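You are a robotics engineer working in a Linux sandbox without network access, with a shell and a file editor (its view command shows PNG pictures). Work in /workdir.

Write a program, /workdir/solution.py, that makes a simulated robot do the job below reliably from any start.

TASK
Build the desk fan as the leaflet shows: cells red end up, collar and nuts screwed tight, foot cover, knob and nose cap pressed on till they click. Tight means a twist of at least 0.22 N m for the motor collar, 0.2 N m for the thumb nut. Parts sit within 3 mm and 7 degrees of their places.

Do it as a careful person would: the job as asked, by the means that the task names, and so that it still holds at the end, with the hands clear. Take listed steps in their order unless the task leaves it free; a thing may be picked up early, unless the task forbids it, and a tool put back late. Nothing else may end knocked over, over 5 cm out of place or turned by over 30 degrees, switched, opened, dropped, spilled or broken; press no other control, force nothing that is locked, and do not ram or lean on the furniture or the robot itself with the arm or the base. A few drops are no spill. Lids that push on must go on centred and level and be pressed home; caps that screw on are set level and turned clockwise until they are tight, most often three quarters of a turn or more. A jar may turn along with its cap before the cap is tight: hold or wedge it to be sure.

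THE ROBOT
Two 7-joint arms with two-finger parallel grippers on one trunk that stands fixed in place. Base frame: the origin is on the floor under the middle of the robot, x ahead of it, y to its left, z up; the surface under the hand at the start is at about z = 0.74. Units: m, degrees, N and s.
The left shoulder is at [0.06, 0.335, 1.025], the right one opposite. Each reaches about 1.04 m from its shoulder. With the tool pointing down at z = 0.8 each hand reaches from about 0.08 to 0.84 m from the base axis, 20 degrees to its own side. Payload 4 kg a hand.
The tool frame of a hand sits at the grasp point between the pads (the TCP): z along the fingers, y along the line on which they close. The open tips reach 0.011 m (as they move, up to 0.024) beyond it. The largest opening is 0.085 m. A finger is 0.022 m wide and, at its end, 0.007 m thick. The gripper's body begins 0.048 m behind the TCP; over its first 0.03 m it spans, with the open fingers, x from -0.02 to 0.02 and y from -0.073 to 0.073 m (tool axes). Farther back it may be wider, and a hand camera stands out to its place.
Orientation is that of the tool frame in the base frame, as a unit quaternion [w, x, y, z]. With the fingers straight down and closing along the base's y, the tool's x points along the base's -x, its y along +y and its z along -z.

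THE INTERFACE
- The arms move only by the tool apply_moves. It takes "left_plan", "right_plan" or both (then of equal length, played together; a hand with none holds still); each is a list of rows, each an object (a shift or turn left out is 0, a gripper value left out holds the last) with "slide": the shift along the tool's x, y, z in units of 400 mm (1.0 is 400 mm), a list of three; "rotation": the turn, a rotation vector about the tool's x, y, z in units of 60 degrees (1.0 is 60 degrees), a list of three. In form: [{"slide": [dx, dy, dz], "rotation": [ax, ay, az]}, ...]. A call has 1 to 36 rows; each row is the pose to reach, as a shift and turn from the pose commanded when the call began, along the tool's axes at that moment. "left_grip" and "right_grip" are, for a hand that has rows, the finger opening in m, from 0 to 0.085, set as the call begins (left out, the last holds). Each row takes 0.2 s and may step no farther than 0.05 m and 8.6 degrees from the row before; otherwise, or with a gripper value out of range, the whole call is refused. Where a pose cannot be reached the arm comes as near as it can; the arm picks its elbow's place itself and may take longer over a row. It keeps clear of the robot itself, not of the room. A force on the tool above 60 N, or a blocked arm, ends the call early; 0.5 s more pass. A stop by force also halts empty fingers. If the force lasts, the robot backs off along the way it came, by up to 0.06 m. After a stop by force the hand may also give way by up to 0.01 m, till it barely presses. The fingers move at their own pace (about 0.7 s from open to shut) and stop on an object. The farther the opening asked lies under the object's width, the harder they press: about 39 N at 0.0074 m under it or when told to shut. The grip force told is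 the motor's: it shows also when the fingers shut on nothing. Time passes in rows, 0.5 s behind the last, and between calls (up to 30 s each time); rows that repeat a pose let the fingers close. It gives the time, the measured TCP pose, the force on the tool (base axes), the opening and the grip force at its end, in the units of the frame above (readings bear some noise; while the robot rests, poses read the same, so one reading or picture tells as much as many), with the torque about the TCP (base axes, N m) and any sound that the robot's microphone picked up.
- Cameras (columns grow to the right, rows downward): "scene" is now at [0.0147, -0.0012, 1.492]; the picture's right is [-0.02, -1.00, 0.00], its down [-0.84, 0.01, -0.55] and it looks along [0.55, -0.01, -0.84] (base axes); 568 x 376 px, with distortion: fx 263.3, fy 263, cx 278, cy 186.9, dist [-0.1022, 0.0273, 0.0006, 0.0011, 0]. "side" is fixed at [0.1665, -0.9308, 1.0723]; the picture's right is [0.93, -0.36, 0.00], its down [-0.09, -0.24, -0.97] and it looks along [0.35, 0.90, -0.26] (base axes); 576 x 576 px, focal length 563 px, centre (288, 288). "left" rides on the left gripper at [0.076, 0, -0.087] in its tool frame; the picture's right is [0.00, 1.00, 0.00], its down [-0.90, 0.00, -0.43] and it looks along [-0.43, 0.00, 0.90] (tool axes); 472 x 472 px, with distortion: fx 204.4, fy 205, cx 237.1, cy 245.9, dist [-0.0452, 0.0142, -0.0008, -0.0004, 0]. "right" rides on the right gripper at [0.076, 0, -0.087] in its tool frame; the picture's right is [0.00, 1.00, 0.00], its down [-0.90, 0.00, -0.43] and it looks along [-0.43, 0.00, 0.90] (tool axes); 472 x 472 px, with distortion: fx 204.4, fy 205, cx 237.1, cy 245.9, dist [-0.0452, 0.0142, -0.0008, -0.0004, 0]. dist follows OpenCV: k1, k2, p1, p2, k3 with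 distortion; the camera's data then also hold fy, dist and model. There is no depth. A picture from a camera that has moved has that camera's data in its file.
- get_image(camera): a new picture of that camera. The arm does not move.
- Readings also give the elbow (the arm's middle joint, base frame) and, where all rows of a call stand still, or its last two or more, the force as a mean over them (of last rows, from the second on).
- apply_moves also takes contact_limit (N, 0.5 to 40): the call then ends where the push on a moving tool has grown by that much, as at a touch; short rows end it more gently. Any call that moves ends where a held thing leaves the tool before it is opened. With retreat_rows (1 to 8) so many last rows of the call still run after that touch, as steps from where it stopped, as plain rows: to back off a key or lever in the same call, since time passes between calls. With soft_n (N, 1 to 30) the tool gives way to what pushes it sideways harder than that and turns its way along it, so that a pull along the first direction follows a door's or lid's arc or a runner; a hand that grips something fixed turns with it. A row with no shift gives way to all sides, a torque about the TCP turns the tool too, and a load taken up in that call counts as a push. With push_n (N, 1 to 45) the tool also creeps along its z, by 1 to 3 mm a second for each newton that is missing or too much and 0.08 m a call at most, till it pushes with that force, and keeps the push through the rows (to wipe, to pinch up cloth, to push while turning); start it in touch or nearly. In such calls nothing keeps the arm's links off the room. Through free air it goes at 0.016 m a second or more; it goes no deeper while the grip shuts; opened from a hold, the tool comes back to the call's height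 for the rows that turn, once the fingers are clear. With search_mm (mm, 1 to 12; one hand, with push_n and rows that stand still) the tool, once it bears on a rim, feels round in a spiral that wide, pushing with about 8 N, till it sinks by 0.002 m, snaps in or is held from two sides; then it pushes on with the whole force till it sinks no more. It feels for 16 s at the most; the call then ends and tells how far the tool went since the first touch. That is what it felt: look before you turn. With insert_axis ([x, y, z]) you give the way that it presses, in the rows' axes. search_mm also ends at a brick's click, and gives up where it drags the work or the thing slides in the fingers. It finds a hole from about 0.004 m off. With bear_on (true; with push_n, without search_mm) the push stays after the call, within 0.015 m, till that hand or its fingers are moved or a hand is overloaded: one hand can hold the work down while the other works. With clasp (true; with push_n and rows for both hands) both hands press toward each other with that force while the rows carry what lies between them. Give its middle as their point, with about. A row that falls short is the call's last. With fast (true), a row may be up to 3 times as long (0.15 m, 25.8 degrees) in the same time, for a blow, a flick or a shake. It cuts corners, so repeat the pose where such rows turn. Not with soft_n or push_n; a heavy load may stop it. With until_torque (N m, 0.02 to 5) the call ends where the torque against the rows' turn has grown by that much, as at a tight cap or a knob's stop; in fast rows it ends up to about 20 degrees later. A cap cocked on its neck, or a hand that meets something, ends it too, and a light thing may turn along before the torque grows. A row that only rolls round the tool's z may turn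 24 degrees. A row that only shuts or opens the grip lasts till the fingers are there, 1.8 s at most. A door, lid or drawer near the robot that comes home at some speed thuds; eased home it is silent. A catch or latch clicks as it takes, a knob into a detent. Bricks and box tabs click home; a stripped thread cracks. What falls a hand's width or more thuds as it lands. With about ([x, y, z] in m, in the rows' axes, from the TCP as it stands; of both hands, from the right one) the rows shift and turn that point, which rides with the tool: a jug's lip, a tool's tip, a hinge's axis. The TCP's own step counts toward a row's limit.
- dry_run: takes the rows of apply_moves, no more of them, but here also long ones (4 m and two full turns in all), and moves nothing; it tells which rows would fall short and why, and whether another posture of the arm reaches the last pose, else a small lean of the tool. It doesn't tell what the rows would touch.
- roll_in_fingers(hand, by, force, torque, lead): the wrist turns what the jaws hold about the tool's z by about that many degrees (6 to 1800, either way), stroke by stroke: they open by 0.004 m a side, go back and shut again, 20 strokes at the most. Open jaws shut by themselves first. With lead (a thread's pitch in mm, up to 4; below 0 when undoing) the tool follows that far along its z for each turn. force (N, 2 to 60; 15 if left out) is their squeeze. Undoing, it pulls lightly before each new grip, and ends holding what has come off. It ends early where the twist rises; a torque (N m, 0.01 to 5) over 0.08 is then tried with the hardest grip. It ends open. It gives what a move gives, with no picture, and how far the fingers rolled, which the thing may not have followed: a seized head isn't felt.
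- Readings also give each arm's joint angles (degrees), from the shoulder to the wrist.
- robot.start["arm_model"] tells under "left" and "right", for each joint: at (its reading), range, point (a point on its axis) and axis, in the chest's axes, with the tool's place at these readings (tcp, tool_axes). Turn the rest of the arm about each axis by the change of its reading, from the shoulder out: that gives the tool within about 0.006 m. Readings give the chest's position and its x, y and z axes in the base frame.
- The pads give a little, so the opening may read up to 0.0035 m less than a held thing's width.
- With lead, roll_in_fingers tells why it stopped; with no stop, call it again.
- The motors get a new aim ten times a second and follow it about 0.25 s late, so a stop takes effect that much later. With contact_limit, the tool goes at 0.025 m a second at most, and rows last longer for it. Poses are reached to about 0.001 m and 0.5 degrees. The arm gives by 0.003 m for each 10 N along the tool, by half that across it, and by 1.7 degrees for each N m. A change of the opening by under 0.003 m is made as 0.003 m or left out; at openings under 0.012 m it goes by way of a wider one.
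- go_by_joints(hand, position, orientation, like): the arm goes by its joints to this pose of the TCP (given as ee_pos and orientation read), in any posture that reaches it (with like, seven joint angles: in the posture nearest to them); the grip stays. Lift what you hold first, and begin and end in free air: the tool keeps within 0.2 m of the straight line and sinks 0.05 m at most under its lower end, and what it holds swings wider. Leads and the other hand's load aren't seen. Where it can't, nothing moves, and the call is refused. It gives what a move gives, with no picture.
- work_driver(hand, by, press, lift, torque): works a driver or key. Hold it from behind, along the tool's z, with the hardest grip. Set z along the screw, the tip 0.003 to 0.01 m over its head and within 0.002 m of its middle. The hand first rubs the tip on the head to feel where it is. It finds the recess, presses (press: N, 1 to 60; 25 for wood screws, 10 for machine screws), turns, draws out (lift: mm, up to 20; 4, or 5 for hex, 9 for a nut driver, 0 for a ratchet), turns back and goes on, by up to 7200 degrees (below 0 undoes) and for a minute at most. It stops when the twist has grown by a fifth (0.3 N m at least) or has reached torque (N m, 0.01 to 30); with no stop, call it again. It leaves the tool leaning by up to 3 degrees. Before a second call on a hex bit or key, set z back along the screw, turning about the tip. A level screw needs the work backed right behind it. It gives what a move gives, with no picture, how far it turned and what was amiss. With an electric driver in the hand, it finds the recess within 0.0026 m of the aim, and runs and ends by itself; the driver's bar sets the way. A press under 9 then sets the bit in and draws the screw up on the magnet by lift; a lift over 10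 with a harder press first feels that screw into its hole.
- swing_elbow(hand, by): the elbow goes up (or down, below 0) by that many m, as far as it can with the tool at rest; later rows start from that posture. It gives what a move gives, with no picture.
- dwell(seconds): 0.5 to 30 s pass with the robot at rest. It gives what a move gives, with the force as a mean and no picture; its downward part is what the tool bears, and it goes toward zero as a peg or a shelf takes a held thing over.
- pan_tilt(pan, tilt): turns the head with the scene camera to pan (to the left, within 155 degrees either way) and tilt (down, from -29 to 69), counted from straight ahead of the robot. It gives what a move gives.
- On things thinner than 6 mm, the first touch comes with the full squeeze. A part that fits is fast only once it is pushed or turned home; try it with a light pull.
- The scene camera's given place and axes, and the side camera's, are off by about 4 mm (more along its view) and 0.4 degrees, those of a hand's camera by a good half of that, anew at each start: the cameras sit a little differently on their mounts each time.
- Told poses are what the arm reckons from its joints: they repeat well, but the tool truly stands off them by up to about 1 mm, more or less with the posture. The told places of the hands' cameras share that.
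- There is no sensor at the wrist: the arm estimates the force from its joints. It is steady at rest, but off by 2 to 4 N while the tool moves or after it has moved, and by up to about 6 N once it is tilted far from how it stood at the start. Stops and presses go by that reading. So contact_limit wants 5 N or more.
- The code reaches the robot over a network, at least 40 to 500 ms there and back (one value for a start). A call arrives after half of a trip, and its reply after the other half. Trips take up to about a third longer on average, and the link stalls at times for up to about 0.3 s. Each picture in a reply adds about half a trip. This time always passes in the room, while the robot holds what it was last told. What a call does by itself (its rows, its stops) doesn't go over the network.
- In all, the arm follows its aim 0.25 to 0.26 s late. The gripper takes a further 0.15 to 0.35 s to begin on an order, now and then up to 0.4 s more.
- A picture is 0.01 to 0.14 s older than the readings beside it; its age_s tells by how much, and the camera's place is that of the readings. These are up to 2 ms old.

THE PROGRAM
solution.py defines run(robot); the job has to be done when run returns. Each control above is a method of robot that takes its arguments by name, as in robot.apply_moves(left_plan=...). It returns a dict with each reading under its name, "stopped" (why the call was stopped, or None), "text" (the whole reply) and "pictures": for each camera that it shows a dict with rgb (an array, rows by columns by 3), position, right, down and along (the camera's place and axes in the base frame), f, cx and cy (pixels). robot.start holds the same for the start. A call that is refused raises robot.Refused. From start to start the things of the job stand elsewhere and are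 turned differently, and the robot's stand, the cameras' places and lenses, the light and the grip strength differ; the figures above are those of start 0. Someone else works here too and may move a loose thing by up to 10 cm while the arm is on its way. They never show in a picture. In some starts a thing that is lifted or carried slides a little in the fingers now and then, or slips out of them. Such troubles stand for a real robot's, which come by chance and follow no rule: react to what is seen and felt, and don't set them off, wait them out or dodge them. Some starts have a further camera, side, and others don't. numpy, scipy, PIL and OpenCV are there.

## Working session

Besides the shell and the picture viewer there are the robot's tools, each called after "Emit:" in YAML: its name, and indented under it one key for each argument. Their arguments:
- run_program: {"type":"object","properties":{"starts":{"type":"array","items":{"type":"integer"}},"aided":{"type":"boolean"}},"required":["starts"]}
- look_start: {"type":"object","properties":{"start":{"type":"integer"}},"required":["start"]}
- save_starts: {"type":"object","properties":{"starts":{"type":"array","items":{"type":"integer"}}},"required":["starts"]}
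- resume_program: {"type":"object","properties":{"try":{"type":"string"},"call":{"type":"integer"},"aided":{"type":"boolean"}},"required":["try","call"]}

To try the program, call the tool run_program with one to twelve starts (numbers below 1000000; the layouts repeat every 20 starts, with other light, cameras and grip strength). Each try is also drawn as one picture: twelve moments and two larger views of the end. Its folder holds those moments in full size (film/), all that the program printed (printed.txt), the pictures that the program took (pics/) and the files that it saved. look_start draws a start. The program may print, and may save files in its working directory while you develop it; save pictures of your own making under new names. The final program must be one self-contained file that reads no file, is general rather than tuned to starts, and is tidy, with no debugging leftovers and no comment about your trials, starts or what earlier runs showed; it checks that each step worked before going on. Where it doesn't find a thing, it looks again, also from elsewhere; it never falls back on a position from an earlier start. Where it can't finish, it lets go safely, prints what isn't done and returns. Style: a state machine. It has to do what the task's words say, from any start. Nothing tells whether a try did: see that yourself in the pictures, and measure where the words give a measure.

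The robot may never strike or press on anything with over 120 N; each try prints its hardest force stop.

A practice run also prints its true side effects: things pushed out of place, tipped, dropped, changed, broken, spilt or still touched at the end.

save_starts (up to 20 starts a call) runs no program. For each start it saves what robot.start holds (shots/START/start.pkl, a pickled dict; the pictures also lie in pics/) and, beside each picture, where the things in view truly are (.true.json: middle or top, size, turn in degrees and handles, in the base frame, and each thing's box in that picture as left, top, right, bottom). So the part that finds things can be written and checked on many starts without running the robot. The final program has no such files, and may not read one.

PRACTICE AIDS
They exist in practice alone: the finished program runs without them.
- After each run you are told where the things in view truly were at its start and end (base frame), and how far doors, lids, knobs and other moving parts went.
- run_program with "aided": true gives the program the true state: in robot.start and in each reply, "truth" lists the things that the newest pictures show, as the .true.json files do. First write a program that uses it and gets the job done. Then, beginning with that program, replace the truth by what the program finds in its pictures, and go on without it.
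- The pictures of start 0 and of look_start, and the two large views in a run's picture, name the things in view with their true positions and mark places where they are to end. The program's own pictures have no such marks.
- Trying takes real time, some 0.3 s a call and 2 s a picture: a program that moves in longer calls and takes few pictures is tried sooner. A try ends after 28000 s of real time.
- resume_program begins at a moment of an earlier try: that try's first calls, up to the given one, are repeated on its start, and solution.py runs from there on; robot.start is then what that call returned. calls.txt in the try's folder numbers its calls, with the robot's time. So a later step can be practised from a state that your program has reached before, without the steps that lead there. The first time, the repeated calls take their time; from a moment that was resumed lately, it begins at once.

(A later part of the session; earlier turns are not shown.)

Emit:
run_program:
  starts: [424,426,428,429,432,433,436,437,441,450,454,455]
  aided: false

```text
start 424: the program ran to its end; ended at 1747 s after 697 calls; force stops 0; side effects: none; picture: runs/029_start424/film.png
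truly, at the start (base frame, m): desk fan motor middle [0.586, -0.273, 0.772], turned -98.0 degrees; blue cell middle [0.639, -0.414, 0.776], turned -91.0 degrees; blue cell middle [0.632, -0.482, 0.776], turned -99.0 degrees; speed switch middle [0.647, -0.349, 0.784], turned -97.0 degrees; white fan rotor middle [0.396, 0.082, 0.75], turned 20.0 degrees; fan drum middle [0.659, 0.116, 0.768], turned 19.0 degrees; front guard middle [0.457, 0.277, 0.747], turned 88.0 degrees; orange bush middle [0.512, -0.266, 0.748], turned -94.0 degrees; orange bush middle [0.508, -0.33, 0.748], turned -92.0 degrees; orange bush middle [0.5, -0.397, 0.748], turned -97.0 degrees; orange bush middle [0.49, -0.467, 0.748], turned -97.0 degrees; motor collar middle [0.654, -0.277, 0.751], turned -97.0 degrees; foot cover middle [0.769, 0.304, 0.76], turned 110.0 degrees; speed knob middle [0.569, -0.405, 0.751], turned -102.0 degrees; nose cap middle [0.578, -0.342, 0.75], turned -91.0 degrees; thumb nut middle [0.445, -0.259, 0.75], turned -91.0 degrees
truly, at the end (base frame, m): desk fan motor middle [0.61, -0.09, 0.778], turned -87.0 degrees; blue cell middle [0.506, -0.054, 0.79], turned -1.0 degrees; blue cell middle [0.505, -0.126, 0.79], turned -9.0 degrees; speed switch middle [0.505, -0.09, 0.798], turned -91.0 degrees; white fan rotor middle [0.61, -0.091, 0.787], turned 19.0 degrees; fan drum middle [0.611, -0.091, 0.786], turned -1.0 degrees; front guard middle [0.611, -0.091, 0.821], turned 89.0 degrees; orange bush middle [0.67, -0.151, 0.821], turned -104.0 degrees; orange bush middle [0.671, -0.032, 0.821], turned -63.0 degrees; orange bush middle [0.552, -0.031, 0.821], turned -53.0 degrees; orange bush middle [0.551, -0.15, 0.821], turned -67.0 degrees; motor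 collar middle [0.61, -0.09, 0.767], turned -129.0 degrees; foot cover middle [0.505, -0.089, 0.793], turned 90.0 degrees; speed knob middle [0.505, -0.09, 0.835], turned -57.0 degrees; nose cap middle [0.61, -0.09, 0.805], turned -65.0 degrees; thumb nut middle [0.551, -0.03, 0.831], turned -101.0 degrees
The motor is in its place.
The motor collar holds a twist of 0.28 N m.
The motor collar is in its place.
The speed switch is in its place.
The cell is in its place.
The cell is in its place.
The foot cover has slid in the fingers.
The foot cover is in its place.
The speed knob is in its place.
The rotor is in its place.
The nose cap is in its place.
The drum is in its place.
The front guard is in its place.
The bush is in its place.
The bush is in its place.
The bush is in its place.
The bush is in its place.
The thumb nut holds a twist of 0.34 N m.
The thumb nut is in its place.
The thumb nut holds a twist of 0.43 N m.
The thumb nut is in its place.
The thumb nut holds a twist of 0.33 N m.
The thumb nut is in its place.
The thumb nut holds a twist of 0.35 N m.
The thumb nut is in its place.
The fan is built.

start 426: the program ran to its end; ended at 1856 s after 808 calls; force stops 0; side effects: none; picture: runs/029_start426/film.png
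truly, at the start (base frame, m): desk fan motor middle [0.673, -0.26, 0.772], turned -89.0 degrees; blue cell middle [0.748, -0.391, 0.776], turned -82.0 degrees; blue cell middle [0.751, -0.459, 0.776], turned -90.0 degrees; speed switch middle [0.745, -0.325, 0.784], turned -88.0 degrees; white fan rotor middle [0.482, 0.105, 0.75], turned 125.0 degrees; fan drum middle [0.745, 0.107, 0.768], turned -105.0 degrees; front guard middle [0.522, 0.301, 0.747], turned -20.0 degrees; orange bush middle [0.6, -0.264, 0.748], turned -85.0 degrees; orange bush middle [0.605, -0.328, 0.748], turned -84.0 degrees; orange bush middle [0.608, -0.395, 0.748], turned -88.0 degrees; orange bush middle [0.609, -0.466, 0.748], turned -88.0 degrees; motor collar middle [0.741, -0.253, 0.751], turned -89.0 degrees; foot cover middle [0.765, 0.275, 0.76], turned 89.0 degrees; speed knob middle [0.677, -0.392, 0.751], turned -93.0 degrees; nose cap middle [0.676, -0.329, 0.75], turned -82.0 degrees; thumb nut middle [0.532, -0.268, 0.75], turned -82.0 degrees
truly, at the end (base frame, m): desk fan motor middle [0.66, -0.09, 0.778], turned -72.0 degrees; blue cell middle [0.555, -0.053, 0.79], turned -7.0 degrees; blue cell middle [0.555, -0.126, 0.79], turned -4.0 degrees; speed switch middle [0.555, -0.09, 0.798], turned -90.0 degrees; white fan rotor middle [0.66, -0.09, 0.787], turned 125.0 degrees; fan drum middle [0.661, -0.09, 0.786], turned -90.0 degrees; front guard middle [0.66, -0.09, 0.821], turned 0.0 degrees; orange bush middle [0.601, -0.031, 0.821], turned -55.0 degrees; orange bush middle [0.719, -0.15, 0.821], turned -64.0 degrees; orange bush middle [0.72, -0.031, 0.821], turned -58.0 degrees; orange bush middle [0.6, -0.149, 0.821], turned -57.0 degrees; motor collar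 middle [0.66, -0.09, 0.767], turned -32.0 degrees; foot cover middle [0.555, -0.089, 0.793], turned -90.0 degrees; speed knob middle [0.555, -0.09, 0.835], turned -64.0 degrees; nose cap middle [0.66, -0.09, 0.805], turned -49.0 degrees; thumb nut middle [0.719, -0.15, 0.831], turned -113.0 degrees
The motor is in its place.
The motor collar holds a twist of 0.54 N m.
The motor collar is in its place.
The speed switch is in its place.
The cell is in its place.
The cell is in its place.
The foot cover has slipped out of the fingers.
The foot cover has slid in the fingers.
The foot cover is in its place.
The speed knob is in its place.
The rotor is in its place.
The nose cap is in its place.
The drum is in its place.
The front guard is in its place.
The bush is in its place.
The bush is in its place.
The bush is in its place.
The bush is in its place.
The thumb nut holds a twist of 0.36 N m.
The thumb nut is in its place.
The thumb nut holds a twist of 0.34 N m.
The thumb nut is in its place.
The thumb nut holds a twist of 0.29 N m.
The thumb nut is in its place.
The thumb nut holds a twist of 0.28 N m.
The thumb nut is in its place.
The fan is built.

start 428: the program ran to its end; ended at 1742 s after 708 calls; force stops 0; side effects: none; picture: runs/029_start428/film.png
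truly, at the start (base frame, m): desk fan motor middle [0.612, -0.373, 0.772], turned -101.0 degrees; blue cell middle [0.659, -0.516, 0.776], turned -93.0 degrees; blue cell middle [0.649, -0.584, 0.776], turned -102.0 degrees; speed switch middle [0.67, -0.452, 0.784], turned -100.0 degrees; white fan rotor middle [0.484, 0.046, 0.75], turned 107.0 degrees; fan drum middle [0.662, 0.101, 0.768], turned -100.0 degrees; front guard middle [0.456, 0.26, 0.747], turned 16.0 degrees; orange bush middle [0.539, -0.363, 0.748], turned -96.0 degrees; orange bush middle [0.532, -0.426, 0.748], turned -95.0 degrees; orange bush middle [0.521, -0.493, 0.748], turned -99.0 degrees; orange bush middle [0.508, -0.563, 0.748], turned -99.0 degrees; motor collar middle [0.68, -0.38, 0.751], turned -100.0 degrees; foot cover middle [0.718, 0.261, 0.76], turned -10.0 degrees; speed knob middle [0.589, -0.504, 0.751], turned -104.0 degrees; nose cap middle [0.601, -0.441, 0.75], turned -94.0 degrees; thumb nut middle [0.472, -0.353, 0.75], turned -93.0 degrees
truly, at the end (base frame, m): desk fan motor middle [0.61, -0.14, 0.778], turned -87.0 degrees; blue cell middle [0.505, -0.175, 0.79], turned -3.0 degrees; blue cell middle [0.505, -0.103, 0.79], turned 3.0 degrees; speed switch middle [0.505, -0.139, 0.798], turned -90.0 degrees; white fan rotor middle [0.609, -0.14, 0.787], turned 91.0 degrees; fan drum middle [0.61, -0.14, 0.786], turned -90.0 degrees; front guard middle [0.61, -0.14, 0.821], turned -1.0 degrees; orange bush middle [0.669, -0.082, 0.821], turned -67.0 degrees; orange bush middle [0.551, -0.08, 0.821], turned -50.0 degrees; orange bush middle [0.668, -0.2, 0.821], turned -69.0 degrees; orange bush middle [0.55, -0.2, 0.821], turned -48.0 degrees; motor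 collar middle [0.61, -0.141, 0.767], turned -143.0 degrees; foot cover middle [0.505, -0.14, 0.793], turned -91.0 degrees; speed knob middle [0.505, -0.139, 0.835], turned -60.0 degrees; nose cap middle [0.61, -0.14, 0.805], turned -57.0 degrees; thumb nut middle [0.551, -0.081, 0.831], turned -97.0 degrees
The motor is in its place.
The motor collar holds a twist of 0.77 N m.
The motor collar is in its place.
The speed switch is in its place.
The cell is in its place.
The cell is in its place.
The foot cover has slid in the fingers.
The foot cover is in its place.
The speed knob is in its place.
The rotor is in its place.
The nose cap is in its place.
The drum is in its place.
The front guard is in its place.
The bush is in its place.
The bush is in its place.
The bush is in its place.
The bush is in its place.
The thumb nut holds a twist of 0.38 N m.
The thumb nut is in its place.
The thumb nut holds a twist of 0.34 N m.
The thumb nut is in its place.
The thumb nut holds a twist of 0.34 N m.
The thumb nut is in its place.
The thumb nut holds a twist of 0.44 N m.
The thumb nut is in its place.
The fan is built.

start 429: the program ran to its end; ended at 1703 s after 737 calls; force stops 0; side effects: none; picture: runs/029_start429/film.png
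truly, at the start (base frame, m): desk fan motor middle [0.533, -0.403, 0.772], turned -81.0 degrees; blue cell middle [0.626, -0.521, 0.776], turned -73.0 degrees; blue cell middle [0.64, -0.588, 0.776], turned -82.0 degrees; speed switch middle [0.615, -0.457, 0.784], turned -80.0 degrees; white fan rotor middle [0.439, 0.014, 0.75], turned 11.0 degrees; fan drum middle [0.623, 0.013, 0.768], turned -86.0 degrees; front guard middle [0.514, 0.203, 0.747], turned 95.0 degrees; orange bush middle [0.461, -0.418, 0.748], turned -76.0 degrees; orange bush middle [0.476, -0.48, 0.748], turned -75.0 degrees; orange bush middle [0.489, -0.546, 0.748], turned -79.0 degrees; orange bush middle [0.5, -0.616, 0.748], turned -79.0 degrees; motor collar middle [0.6, -0.386, 0.751], turned -80.0 degrees; foot cover middle [0.714, 0.178, 0.76], turned -48.0 degrees; speed knob middle [0.557, -0.533, 0.751], turned -84.0 degrees; nose cap middle [0.547, -0.471, 0.75], turned -74.0 degrees; thumb nut middle [0.395, -0.432, 0.75], turned -73.0 degrees
truly, at the end (base frame, m): desk fan motor middle [0.56, -0.191, 0.778], turned -50.0 degrees; blue cell middle [0.455, -0.226, 0.79], turned 16.0 degrees; blue cell middle [0.455, -0.154, 0.79], turned 7.0 degrees; speed switch middle [0.455, -0.19, 0.798], turned -90.0 degrees; white fan rotor middle [0.56, -0.191, 0.787], turned 15.0 degrees; fan drum middle [0.56, -0.191, 0.786], turned -90.0 degrees; front guard middle [0.56, -0.191, 0.821], turned 0.0 degrees; orange bush middle [0.499, -0.25, 0.821], turned -46.0 degrees; orange bush middle [0.618, -0.251, 0.821], turned -46.0 degrees; orange bush middle [0.62, -0.132, 0.821], turned -45.0 degrees; orange bush middle [0.501, -0.131, 0.821], turned -29.0 degrees; motor collar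 middle [0.56, -0.191, 0.767], turned -42.0 degrees; foot cover middle [0.455, -0.19, 0.793], turned -91.0 degrees; speed knob middle [0.455, -0.19, 0.835], turned -55.0 degrees; nose cap middle [0.56, -0.191, 0.805], turned -44.0 degrees; thumb nut middle [0.619, -0.25, 0.831], turned -83.0 degrees
The motor is in its place.
The motor collar holds a twist of 1.24 N m.
The motor collar is in its place.
The speed switch is in its place.
The cell is in its place.
The cell is in its place.
The foot cover has slid in the fingers.
The foot cover is in its place.
The speed knob is in its place.
The rotor is in its place.
The nose cap is in its place.
The drum is in its place.
The front guard is in its place.
The bush is in its place.
The bush is in its place.
The bush is in its place.
The bush is in its place.
The thumb nut holds a twist of 0.34 N m.
The thumb nut is in its place.
The thumb nut holds a twist of 0.36 N m.
The thumb nut is in its place.
The thumb nut holds a twist of 0.34 N m.
The thumb nut is in its place.
The thumb nut holds a twist of 0.33 N m.
The thumb nut is in its place.
The fan is built.

start 432: the program ran to its end; ended at 1641 s after 701 calls; force stops 0; side effects: none; picture: runs/029_start432/film.png
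truly, at the start (base frame, m): desk fan motor middle [0.491, -0.313, 0.772], turned -83.0 degrees; blue cell middle [0.58, -0.435, 0.776], turned -75.0 degrees; blue cell middle [0.591, -0.502, 0.776], turned -84.0 degrees; speed switch middle [0.57, -0.37, 0.784], turned -82.0 degrees; white fan rotor middle [0.353, 0.052, 0.75], turned -92.0 degrees; fan drum middle [0.516, 0.068, 0.768], turned -91.0 degrees; front guard middle [0.452, 0.246, 0.747], turned -9.0 degrees; orange bush middle [0.418, -0.326, 0.748], turned -78.0 degrees; orange bush middle [0.431, -0.388, 0.748], turned -77.0 degrees; orange bush middle [0.442, -0.455, 0.748], turned -81.0 degrees; orange bush middle [0.451, -0.525, 0.748], turned -81.0 degrees; motor collar middle [0.558, -0.299, 0.751], turned -82.0 degrees; foot cover middle [0.672, 0.16, 0.76], turned -154.0 degrees; speed knob middle [0.51, -0.444, 0.751], turned -86.0 degrees; nose cap middle [0.502, -0.381, 0.75], turned -76.0 degrees; thumb nut middle [0.352, -0.337, 0.75], turned -75.0 degrees
truly, at the end (base frame, m): desk fan motor middle [0.511, -0.14, 0.778], turned -50.0 degrees; blue cell middle [0.406, -0.103, 0.79], turned 15.0 degrees; blue cell middle [0.405, -0.176, 0.79], turned -2.0 degrees; speed switch middle [0.405, -0.139, 0.798], turned -90.0 degrees; white fan rotor middle [0.511, -0.14, 0.787], turned -93.0 degrees; fan drum middle [0.511, -0.14, 0.786], turned -91.0 degrees; front guard middle [0.511, -0.141, 0.821], turned -90.0 degrees; orange bush middle [0.569, -0.2, 0.821], turned -44.0 degrees; orange bush middle [0.452, -0.081, 0.821], turned -30.0 degrees; orange bush middle [0.57, -0.082, 0.821], turned -33.0 degrees; orange bush middle [0.45, -0.199, 0.821], turned -45.0 degrees; motor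 collar middle [0.511, -0.14, 0.767], turned -46.0 degrees; foot cover middle [0.406, -0.139, 0.793], turned 89.0 degrees; speed knob middle [0.405, -0.139, 0.835], turned -42.0 degrees; nose cap middle [0.511, -0.14, 0.805], turned -45.0 degrees; thumb nut middle [0.571, -0.081, 0.831], turned -78.0 degrees
The motor is in its place.
The motor collar holds a twist of 0.43 N m.
The motor collar is in its place.
The speed switch is in its place.
The cell is in its place.
The cell is in its place.
The foot cover is in its place.
The speed knob is in its place.
The rotor is in its place.
The nose cap is in its place.
The drum is in its place.
The front guard is in its place.
The bush is in its place.
The bush is in its place.
The bush is in its place.
The bush is in its place.
The thumb nut holds a twist of 0.36 N m.
The thumb nut is in its place.
The thumb nut holds a twist of 0.34 N m.
The thumb nut is in its place.
The thumb nut holds a twist of 0.48 N m.
The thumb nut is in its place.
The thumb nut holds a twist of 0.30 N m.
The thumb nut is in its place.
The fan is built.

start 433: the program ran to its end; ended at 1919 s after 744 calls; force stops 0; side effects: none; picture: runs/029_start433/film.png
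truly, at the start (base frame, m): desk fan motor middle [0.599, -0.352, 0.772], turned -89.0 degrees; blue cell middle [0.675, -0.483, 0.776], turned -81.0 degrees; blue cell middle [0.679, -0.551, 0.776], turned -90.0 degrees; speed switch middle [0.672, -0.417, 0.784], turned -88.0 degrees; white fan rotor middle [0.475, 0.001, 0.75], turned 81.0 degrees; fan drum middle [0.66, 0.007, 0.768], turned -100.0 degrees; front guard middle [0.464, 0.197, 0.747], turned -83.0 degrees; orange bush middle [0.526, -0.357, 0.748], turned -84.0 degrees; orange bush middle [0.532, -0.421, 0.748], turned -83.0 degrees; orange bush middle [0.535, -0.488, 0.748], turned -87.0 degrees; orange bush middle [0.537, -0.559, 0.748], turned -87.0 degrees; motor collar middle [0.667, -0.345, 0.751], turned -88.0 degrees; foot cover middle [0.744, 0.182, 0.76], turned 0.0 degrees; speed knob middle [0.605, -0.485, 0.751], turned -93.0 degrees; nose cap middle [0.603, -0.421, 0.75], turned -82.0 degrees; thumb nut middle [0.459, -0.361, 0.75], turned -81.0 degrees
truly, at the end (base frame, m): desk fan motor middle [0.611, -0.19, 0.778], turned -75.0 degrees; blue cell middle [0.506, -0.153, 0.79], turned 8.0 degrees; blue cell middle [0.505, -0.225, 0.79], turned -1.0 degrees; speed switch middle [0.506, -0.189, 0.798], turned -90.0 degrees; white fan rotor middle [0.611, -0.19, 0.787], turned 75.0 degrees; fan drum middle [0.611, -0.19, 0.786], turned -91.0 degrees; front guard middle [0.61, -0.19, 0.821], turned -91.0 degrees; orange bush middle [0.551, -0.249, 0.821], turned -70.0 degrees; orange bush middle [0.552, -0.13, 0.821], turned -46.0 degrees; orange bush middle [0.669, -0.25, 0.821], turned -48.0 degrees; orange bush middle [0.671, -0.131, 0.821], turned -46.0 degrees; motor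 collar middle [0.611, -0.19, 0.767], turned -39.0 degrees; foot cover middle [0.506, -0.189, 0.793], turned -91.0 degrees; speed knob middle [0.506, -0.189, 0.835], turned -63.0 degrees; nose cap middle [0.611, -0.19, 0.805], turned -52.0 degrees; thumb nut middle [0.551, -0.249, 0.831], turned -90.0 degrees
The motor is in its place.
The motor collar holds a twist of 0.75 N m.
The motor collar is in its place.
The speed switch is in its place.
The cell is in its place.
The cell is in its place.
The foot cover has slid in the fingers.
The foot cover is in its place.
The speed knob is in its place.
The rotor has slipped out of the fingers.
The rotor is in its place.
The nose cap is in its place.
The drum is in its place.
The front guard is in its place.
The bush is in its place.
The bush is in its place.
The bush is in its place.
The bush is in its place.
The thumb nut holds a twist of 0.40 N m.
The thumb nut is in its place.
The thumb nut holds a twist of 0.39 N m.
The thumb nut is in its place.
The thumb nut holds a twist of 0.36 N m.
The thumb nut is in its place.
The thumb nut holds a twist of 0.43 N m.
The thumb nut is in its place.
The fan is built.

start 436: the program ran to its end; ended at 1825 s after 724 calls; force stops 0; side effects: none; picture: runs/029_start436/film.png
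truly, at the start (base frame, m): desk fan motor middle [0.642, -0.377, 0.772], turned -98.0 degrees; blue cell middle [0.696, -0.518, 0.776], turned -90.0 degrees; blue cell middle [0.689, -0.586, 0.776], turned -99.0 degrees; speed switch middle [0.704, -0.453, 0.784], turned -97.0 degrees; white fan rotor middle [0.519, 0.006, 0.75], turned -85.0 degrees; fan drum middle [0.688, 0.009, 0.768], turned -91.0 degrees; front guard middle [0.559, 0.195, 0.747], turned -12.0 degrees; orange bush middle [0.568, -0.371, 0.748], turned -93.0 degrees; orange bush middle [0.565, -0.434, 0.748], turned -92.0 degrees; orange bush middle [0.557, -0.502, 0.748], turned -96.0 degrees; orange bush middle [0.547, -0.572, 0.748], turned -96.0 degrees; motor collar middle [0.71, -0.381, 0.751], turned -97.0 degrees; foot cover middle [0.742, 0.163, 0.76], turned -162.0 degrees; speed knob middle [0.626, -0.509, 0.751], turned -102.0 degrees; nose cap middle [0.634, -0.446, 0.75], turned -91.0 degrees; thumb nut middle [0.501, -0.364, 0.75], turned -90.0 degrees
truly, at the end (base frame, m): desk fan motor middle [0.66, -0.19, 0.778], turned -85.0 degrees; blue cell middle [0.555, -0.153, 0.79], turned 0.0 degrees; blue cell middle [0.555, -0.225, 0.79], turned -8.0 degrees; speed switch middle [0.555, -0.189, 0.798], turned -90.0 degrees; white fan rotor middle [0.66, -0.19, 0.787], turned -106.0 degrees; fan drum middle [0.659, -0.19, 0.786], turned -90.0 degrees; front guard middle [0.66, -0.191, 0.821], turned 0.0 degrees; orange bush middle [0.6, -0.249, 0.821], turned -79.0 degrees; orange bush middle [0.719, -0.25, 0.821], turned -62.0 degrees; orange bush middle [0.72, -0.131, 0.821], turned -64.0 degrees; orange bush middle [0.601, -0.131, 0.821], turned -44.0 degrees; motor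 collar middle [0.66, -0.19, 0.767], turned -131.0 degrees; foot cover middle [0.555, -0.189, 0.793], turned 89.0 degrees; speed knob middle [0.555, -0.189, 0.835], turned -29.0 degrees; nose cap middle [0.66, -0.19, 0.805], turned -61.0 degrees; thumb nut middle [0.72, -0.131, 0.831], turned -101.0 degrees
The motor is in its place.
The motor collar holds a twist of 0.64 N m.
The motor collar is in its place.
The speed switch is in its place.
The cell is in its place.
The cell is in its place.
The foot cover is in its place.
The speed knob is in its place.
The rotor is in its place.
The nose cap is in its place.
The drum is in its place.
The front guard is in its place.
The bush is in its place.
The bush is in its place.
The bush is in its place.
The bush is in its place.
The thumb nut holds a twist of 0.62 N m.
The thumb nut is in its place.
The thumb nut holds a twist of 0.43 N m.
The thumb nut is in its place.
The thumb nut holds a twist of 0.34 N m.
The thumb nut is in its place.
The thumb nut holds a twist of 0.38 N m.
The thumb nut is in its place.
The fan is built.

start 437: the program ran to its end; ended at 1757 s after 699 calls; force stops 0; side effects: none; picture: runs/029_start437/film.png
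truly, at the start (base frame, m): desk fan motor middle [0.546, -0.277, 0.772], turned -101.0 degrees; blue cell middle [0.592, -0.42, 0.776], turned -94.0 degrees; blue cell middle [0.582, -0.488, 0.776], turned -102.0 degrees; speed switch middle [0.604, -0.356, 0.784], turned -100.0 degrees; white fan rotor middle [0.416, 0.164, 0.75], turned -91.0 degrees; fan drum middle [0.586, 0.174, 0.768], turned -87.0 degrees; front guard middle [0.426, 0.335, 0.747], turned -87.0 degrees; orange bush middle [0.474, -0.266, 0.748], turned -97.0 degrees; orange bush middle [0.466, -0.329, 0.748], turned -95.0 degrees; orange bush middle [0.455, -0.396, 0.748], turned -99.0 degrees; orange bush middle [0.441, -0.466, 0.748], turned -100.0 degrees; motor collar middle [0.614, -0.284, 0.751], turned -100.0 degrees; foot cover middle [0.75, 0.346, 0.76], turned -75.0 degrees; speed knob middle [0.523, -0.407, 0.751], turned -105.0 degrees; nose cap middle [0.535, -0.345, 0.75], turned -94.0 degrees; thumb nut middle [0.407, -0.256, 0.75], turned -94.0 degrees
truly, at the end (base frame, m): desk fan motor middle [0.56, -0.04, 0.778], turned -72.0 degrees; blue cell middle [0.455, -0.075, 0.79], turned -5.0 degrees; blue cell middle [0.456, -0.003, 0.79], turned -12.0 degrees; speed switch middle [0.455, -0.039, 0.798], turned -91.0 degrees; white fan rotor middle [0.56, -0.041, 0.787], turned -92.0 degrees; fan drum middle [0.56, -0.041, 0.786], turned -91.0 degrees; front guard middle [0.561, -0.041, 0.821], turned -91.0 degrees; orange bush middle [0.62, 0.019, 0.821], turned -95.0 degrees; orange bush middle [0.501, 0.019, 0.821], turned -51.0 degrees; orange bush middle [0.5, -0.1, 0.821], turned -70.0 degrees; orange bush middle [0.62, -0.101, 0.821], turned -55.0 degrees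; motor collar middle [0.56, -0.04, 0.767], turned -105.0 degrees; foot cover middle [0.455, -0.039, 0.793], turned 90.0 degrees; speed knob middle [0.455, -0.039, 0.835], turned -60.0 degrees; nose cap middle [0.56, -0.04, 0.805], turned -69.0 degrees; thumb nut middle [0.501, 0.02, 0.831], turned -90.0 degrees
The motor is in its place.
The motor collar holds a twist of 0.34 N m.
The motor collar is in its place.
The speed switch is in its place.
The cell is in its place.
The cell is in its place.
The foot cover has slid in the fingers.
The foot cover is in its place.
The speed knob is in its place.
The rotor is in its place.
The nose cap is in its place.
The drum is in its place.
The front guard is in its place.
The bush is in its place.
The bush is in its place.
The bush is in its place.
The bush is in its place.
The thumb nut holds a twist of 0.34 N m.
The thumb nut is in its place.
The thumb nut holds a twist of 0.38 N m.
The thumb nut is in its place.
The thumb nut holds a twist of 0.43 N m.
The thumb nut is in its place.
The thumb nut holds a twist of 0.34 N m.
The thumb nut is in its place.
The fan is built.

start 441: the program ran to its end; ended at 1626 s after 702 calls; force stops 0; side effects: none; picture: runs/029_start441/film.png
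truly, at the start (base frame, m): desk fan motor middle [0.574, -0.31, 0.772], turned -93.0 degrees; blue cell middle [0.64, -0.446, 0.776], turned -86.0 degrees; blue cell middle [0.639, -0.514, 0.776], turned -94.0 degrees; speed switch middle [0.642, -0.38, 0.784], turned -92.0 degrees; white fan rotor middle [0.444, 0.117, 0.75], turned -114.0 degrees; fan drum middle [0.624, 0.117, 0.768], turned -97.0 degrees; front guard middle [0.517, 0.305, 0.747], turned 3.0 degrees; orange bush middle [0.501, -0.309, 0.748], turned -89.0 degrees; orange bush middle [0.502, -0.373, 0.748], turned -87.0 degrees; orange bush middle [0.5, -0.441, 0.748], turned -92.0 degrees; orange bush middle [0.496, -0.511, 0.748], turned -92.0 degrees; motor collar middle [0.643, -0.308, 0.751], turned -92.0 degrees; foot cover middle [0.77, 0.33, 0.76], turned -146.0 degrees; speed knob middle [0.57, -0.442, 0.751], turned -97.0 degrees; nose cap middle [0.573, -0.379, 0.75], turned -86.0 degrees; thumb nut middle [0.433, -0.308, 0.75], turned -86.0 degrees
truly, at the end (base frame, m): desk fan motor middle [0.61, -0.09, 0.778], turned -65.0 degrees; blue cell middle [0.505, -0.125, 0.79], turned 4.0 degrees; blue cell middle [0.505, -0.053, 0.79], turned -5.0 degrees; speed switch middle [0.505, -0.089, 0.798], turned -90.0 degrees; white fan rotor middle [0.61, -0.09, 0.787], turned -115.0 degrees; fan drum middle [0.61, -0.09, 0.786], turned -91.0 degrees; front guard middle [0.61, -0.09, 0.821], turned 0.0 degrees; orange bush middle [0.55, -0.149, 0.821], turned -76.0 degrees; orange bush middle [0.551, -0.03, 0.821], turned -58.0 degrees; orange bush middle [0.669, -0.15, 0.821], turned -61.0 degrees; orange bush middle [0.67, -0.031, 0.821], turned -46.0 degrees; motor collar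 middle [0.61, -0.09, 0.767], turned -129.0 degrees; foot cover middle [0.505, -0.089, 0.793], turned 89.0 degrees; speed knob middle [0.505, -0.089, 0.835], turned -52.0 degrees; nose cap middle [0.61, -0.09, 0.805], turned -56.0 degrees; thumb nut middle [0.551, -0.03, 0.831], turned -82.0 degrees
The motor is in its place.
The motor collar holds a twist of 0.54 N m.
The motor collar is in its place.
The speed switch is in its place.
The cell is in its place.
The cell is in its place.
The foot cover has slid in the fingers.
The foot cover is in its place.
The speed knob is in its place.
The rotor is in its place.
The nose cap is in its place.
The drum is in its place.
The front guard is in its place.
The bush is in its place.
The bush is in its place.
The bush is in its place.
The bush is in its place.
The thumb nut holds a twist of 0.33 N m.
The thumb nut is in its place.
The thumb nut holds a twist of 0.30 N m.
The thumb nut is in its place.
The thumb nut holds a twist of 0.36 N m.
The thumb nut is in its place.
The thumb nut holds a twist of 0.36 N m.
The thumb nut is in its place.
The fan is built.

start 450: the program ran to its end; ended at 1747 s after 729 calls; force stops 0; side effects: none; picture: runs/029_start450/film.png
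truly, at the start (base frame, m): desk fan motor middle [0.627, -0.319, 0.772], turned -86.0 degrees; blue cell middle [0.708, -0.446, 0.776], turned -79.0 degrees; blue cell middle [0.715, -0.513, 0.776], turned -87.0 degrees; speed switch middle [0.702, -0.38, 0.784], turned -85.0 degrees; white fan rotor middle [0.487, 0.03, 0.75], turned 17.0 degrees; fan drum middle [0.71, 0.098, 0.768], turned 78.0 degrees; front guard middle [0.5, 0.303, 0.747], turned 172.0 degrees; orange bush middle [0.554, -0.327, 0.748], turned -82.0 degrees; orange bush middle [0.563, -0.39, 0.748], turned -81.0 degrees; orange bush middle [0.569, -0.457, 0.748], turned -85.0 degrees; orange bush middle [0.573, -0.528, 0.748], turned -85.0 degrees; motor collar middle [0.694, -0.309, 0.751], turned -85.0 degrees; foot cover middle [0.902, 0.247, 0.76], turned -172.0 degrees; speed knob middle [0.638, -0.451, 0.751], turned -90.0 degrees; nose cap middle [0.633, -0.387, 0.75], turned -79.0 degrees; thumb nut middle [0.486, -0.334, 0.75], turned -79.0 degrees
truly, at the end (base frame, m): desk fan motor middle [0.66, -0.14, 0.778], turned -71.0 degrees; blue cell middle [0.555, -0.104, 0.79], turned 12.0 degrees; blue cell middle [0.555, -0.175, 0.79], turned 2.0 degrees; speed switch middle [0.555, -0.139, 0.798], turned -91.0 degrees; white fan rotor middle [0.66, -0.14, 0.787], turned 2.0 degrees; fan drum middle [0.66, -0.14, 0.786], turned 90.0 degrees; front guard middle [0.66, -0.14, 0.821], turned 180.0 degrees; orange bush middle [0.6, -0.199, 0.821], turned -66.0 degrees; orange bush middle [0.72, -0.081, 0.821], turned -64.0 degrees; orange bush middle [0.719, -0.2, 0.821], turned -46.0 degrees; orange bush middle [0.601, -0.081, 0.821], turned -31.0 degrees; motor collar middle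 [0.66, -0.14, 0.767], turned -33.0 degrees; foot cover middle [0.555, -0.139, 0.793], turned 90.0 degrees; speed knob middle [0.555, -0.139, 0.835], turned -61.0 degrees; nose cap middle [0.66, -0.14, 0.805], turned -64.0 degrees; thumb nut middle [0.719, -0.2, 0.831], turned -76.0 degrees
The motor is in its place.
The motor collar holds a twist of 0.69 N m.
The motor collar is in its place.
The speed switch is in its place.
The cell is in its place.
The cell is in its place.
The foot cover is in its place.
The speed knob is in its place.
The rotor is in its place.
The nose cap is in its place.
The drum is in its place.
The front guard is in its place.
The bush is in its place.
The bush is in its place.
The bush is in its place.
The bush is in its place.
The thumb nut holds a twist of 0.28 N m.
The thumb nut is in its place.
The thumb nut holds a twist of 0.34 N m.
The thumb nut is in its place.
The thumb nut holds a twist of 0.30 N m.
The thumb nut is in its place.
The thumb nut holds a twist of 0.32 N m.
The thumb nut is in its place.
The fan is built.

start 454: the program ran to its end; ended at 1830 s after 763 calls; force stops 0; side effects: none; picture: runs/029_start454/film.png
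truly, at the start (base frame, m): desk fan motor middle [0.644, -0.326, 0.772], turned -99.0 degrees; blue cell middle [0.697, -0.468, 0.776], turned -91.0 degrees; blue cell middle [0.689, -0.535, 0.776], turned -100.0 degrees; speed switch middle [0.705, -0.403, 0.784], turned -98.0 degrees; white fan rotor middle [0.456, 0.039, 0.75], turned -133.0 degrees; fan drum middle [0.718, 0.062, 0.768], turned 89.0 degrees; front guard middle [0.537, 0.236, 0.747], turned -99.0 degrees; orange bush middle [0.571, -0.319, 0.748], turned -94.0 degrees; orange bush middle [0.566, -0.382, 0.748], turned -93.0 degrees; orange bush middle [0.558, -0.45, 0.748], turned -97.0 degrees; orange bush middle [0.547, -0.52, 0.748], turned -97.0 degrees; motor collar middle [0.712, -0.331, 0.751], turned -98.0 degrees; foot cover middle [0.875, 0.233, 0.76], turned 26.0 degrees; speed knob middle [0.627, -0.458, 0.751], turned -102.0 degrees; nose cap middle [0.636, -0.395, 0.75], turned -92.0 degrees; thumb nut middle [0.504, -0.312, 0.75], turned -91.0 degrees
truly, at the end (base frame, m): desk fan motor middle [0.66, -0.14, 0.778], turned -88.0 degrees; blue cell middle [0.556, -0.103, 0.79], turned -3.0 degrees; blue cell middle [0.555, -0.176, 0.79], turned -6.0 degrees; speed switch middle [0.555, -0.139, 0.798], turned -90.0 degrees; white fan rotor middle [0.66, -0.141, 0.787], turned -150.0 degrees; fan drum middle [0.66, -0.14, 0.786], turned 90.0 degrees; front guard middle [0.66, -0.14, 0.821], turned -90.0 degrees; orange bush middle [0.6, -0.199, 0.821], turned -80.0 degrees; orange bush middle [0.601, -0.08, 0.821], turned -64.0 degrees; orange bush middle [0.719, -0.2, 0.821], turned -66.0 degrees; orange bush middle [0.721, -0.081, 0.821], turned -43.0 degrees; motor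 collar middle [0.661, -0.14, 0.767], turned -29.0 degrees; foot cover middle [0.556, -0.139, 0.793], turned 89.0 degrees; speed knob middle [0.555, -0.139, 0.835], turned -72.0 degrees; nose cap middle [0.66, -0.14, 0.805], turned -77.0 degrees; thumb nut middle [0.601, -0.199, 0.831], turned -114.0 degrees
The motor is in its place.
The motor collar holds a twist of 0.48 N m.
The motor collar is in its place.
The speed switch is in its place.
The cell is in its place.
The cell has slid in the fingers.
The cell is in its place.
The foot cover has slid in the fingers.
The foot cover has slid in the fingers.
The foot cover is in its place.
The speed knob is in its place.
The rotor is in its place.
The nose cap is in its place.
The drum is in its place.
The front guard is in its place.
The bush is in its place.
The bush is in its place.
The bush is in its place.
The bush is in its place.
The thumb nut holds a twist of 0.27 N m.
The thumb nut is in its place.
The thumb nut holds a twist of 0.34 N m.
The thumb nut is in its place.
The thumb nut holds a twist of 0.34 N m.
The thumb nut is in its place.
The thumb nut holds a twist of 0.39 N m.
The thumb nut is in its place.
The fan is built.

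start 455: the program ran to its end; ended at 2485 s after 970 calls; force stops 0; side effects: none; picture: runs/029_start455/film.png
truly, at the start (base frame, m): desk fan motor middle [0.713, -0.236, 0.772], turned -80.0 degrees; blue cell middle [0.808, -0.354, 0.776], turned -73.0 degrees; blue cell middle [0.822, -0.42, 0.776], turned -81.0 degrees; speed switch middle [0.795, -0.289, 0.784], turned -79.0 degrees; white fan rotor middle [0.583, 0.147, 0.75], turned -92.0 degrees; fan drum middle [0.775, 0.174, 0.768], turned -88.0 degrees; front guard middle [0.564, 0.317, 0.747], turned -97.0 degrees; orange bush middle [0.641, -0.253, 0.748], turned -76.0 degrees; orange bush middle [0.657, -0.314, 0.748], turned -74.0 degrees; orange bush middle [0.67, -0.381, 0.748], turned -78.0 degrees; orange bush middle [0.683, -0.45, 0.748], turned -78.0 degrees; motor collar middle [0.779, -0.219, 0.751], turned -79.0 degrees; foot cover middle [0.751, 0.347, 0.76], turned 61.0 degrees; speed knob middle [0.738, -0.367, 0.751], turned -84.0 degrees; nose cap middle [0.727, -0.304, 0.75], turned -73.0 degrees; thumb nut middle [0.575, -0.267, 0.75], turned -73.0 degrees
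truly, at the end (base frame, m): desk fan motor middle [0.71, -0.04, 0.778], turned -86.0 degrees; blue cell middle [0.605, -0.004, 0.79], turned 5.0 degrees; blue cell middle [0.605, -0.076, 0.79], turned -154.0 degrees; speed switch middle [0.605, -0.039, 0.798], turned -91.0 degrees; white fan rotor middle [0.71, -0.04, 0.787], turned -107.0 degrees; fan drum middle [0.711, -0.04, 0.786], turned -90.0 degrees; front guard middle [0.711, -0.041, 0.821], turned -90.0 degrees; orange bush middle [0.771, 0.019, 0.821], turned -89.0 degrees; orange bush middle [0.769, -0.1, 0.821], turned -46.0 degrees; orange bush middle [0.651, -0.099, 0.821], turned -62.0 degrees; orange bush middle [0.651, 0.02, 0.821], turned -31.0 degrees; motor collar middle [0.71, -0.04, 0.767], turned -35.0 degrees; foot cover middle [0.605, -0.039, 0.793], turned -90.0 degrees; speed knob middle [0.605, -0.039, 0.835], turned -54.0 degrees; nose cap middle [0.71, -0.04, 0.805], turned -38.0 degrees; thumb nut middle [0.769, -0.1, 0.831], turned -94.0 degrees
The motor is in its place.
The motor collar holds a twist of 0.90 N m.
The motor collar is in its place.
The speed switch is in its place.
The cell is in its place.
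The cell is in its place.
The foot cover has slid in the fingers.
The foot cover has slid in the fingers.
The foot cover has slid in the fingers.
The foot cover is in its place.
The speed knob is in its place.
The rotor is in its place.
The nose cap is in its place.
The drum is in its place.
The front guard is in its place.
The bush is in its place.
The bush is in its place.
The bush has slid in the fingers.
The bush is in its place.
The bush is in its place.
The thumb nut holds a twist of 0.36 N m.
The thumb nut is in its place.
The thumb nut holds a twist of 0.39 N m.
The thumb nut is in its place.
The thumb nut holds a twist of 0.37 N m.
The thumb nut is in its place.
The thumb nut holds a twist of 0.33 N m.
The thumb nut is in its place.
The fan is built.
```

```bash
cd /workdir; python fin2.py 029 > /dev/null; cmp solution.py runs/029_start455/solution.py && cmp solution.py runs/028_start400/solution.py && echo same file; grep -c -E "open\(|pickle|truth|DEV" solution.py; for w in "slipped out" "has slid" "Blocked" "fan is built"; do echo "$w: $(grep -l "$w" runs/02[89]_*/printed.txt | wc -l) tries"; done; grep "slipped out" runs/02[89]_*/printed.txt | cut -c10-70; grep -h "cover has slid" -l runs/02[89]_*/printed.txt | wc -l; grep -h "holds a twist" runs/02[89]_*/printed.txt | awk '{print $2,$(NF-2)}' | sort | awk '{if(!($1 in lo))lo[$1]=$2; hi[$1]=$2; n[$1]++} END{for(k in lo)print k,n[k],lo[k],hi[k]}'
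```

```text
same file
0
slipped out: 5 tries
has slid: 20 tries
Blocked: 0 tries
fan is built: 24 tries
start401/printed.txt:The motor has slipped out of the fingers
start401/printed.txt:The motor has slipped out of the fingers
start401/printed.txt:The foot cover has slipped out of the fi
start410/printed.txt:The motor has slipped out of the fingers
start414/printed.txt:The foot cover has slipped out of the fi
start426/printed.txt:The foot cover has slipped out of the fi
start433/printed.txt:The rotor has slipped out of the fingers
20
motor 24 0.28 1.24
thumb 96 0.27 0.67
```

View /workdir/v/a.png

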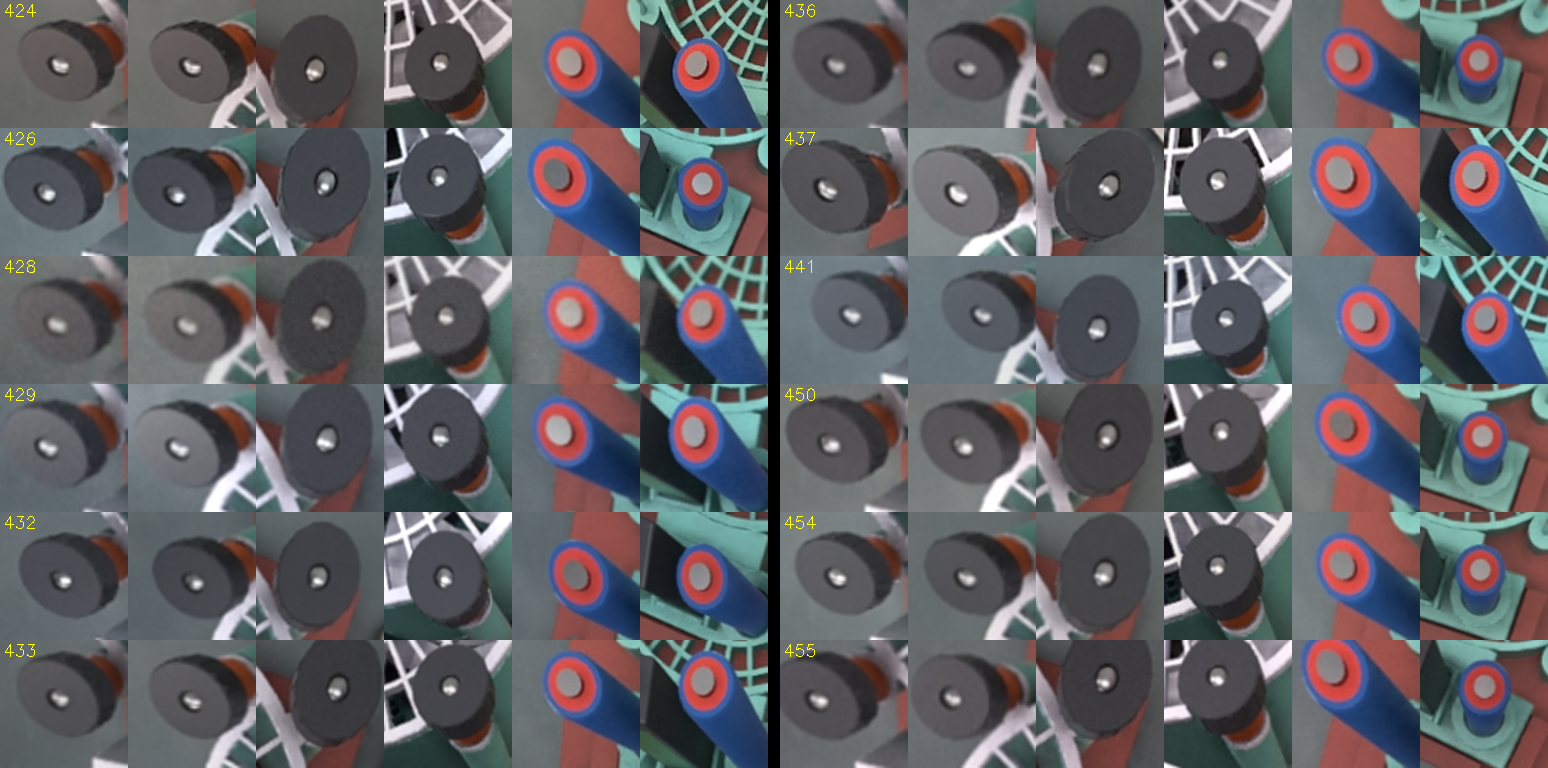

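```bash
cd /workdir && cmp solution.py final_028.py && echo identical && python3 -m py_compile solution.py && echo compiles && wc -l solution.py && grep -nE "open\(|imread|np\.load|pickle|truth" solution.py | head
```

```text
identical
compiles
1932 solution.py
```

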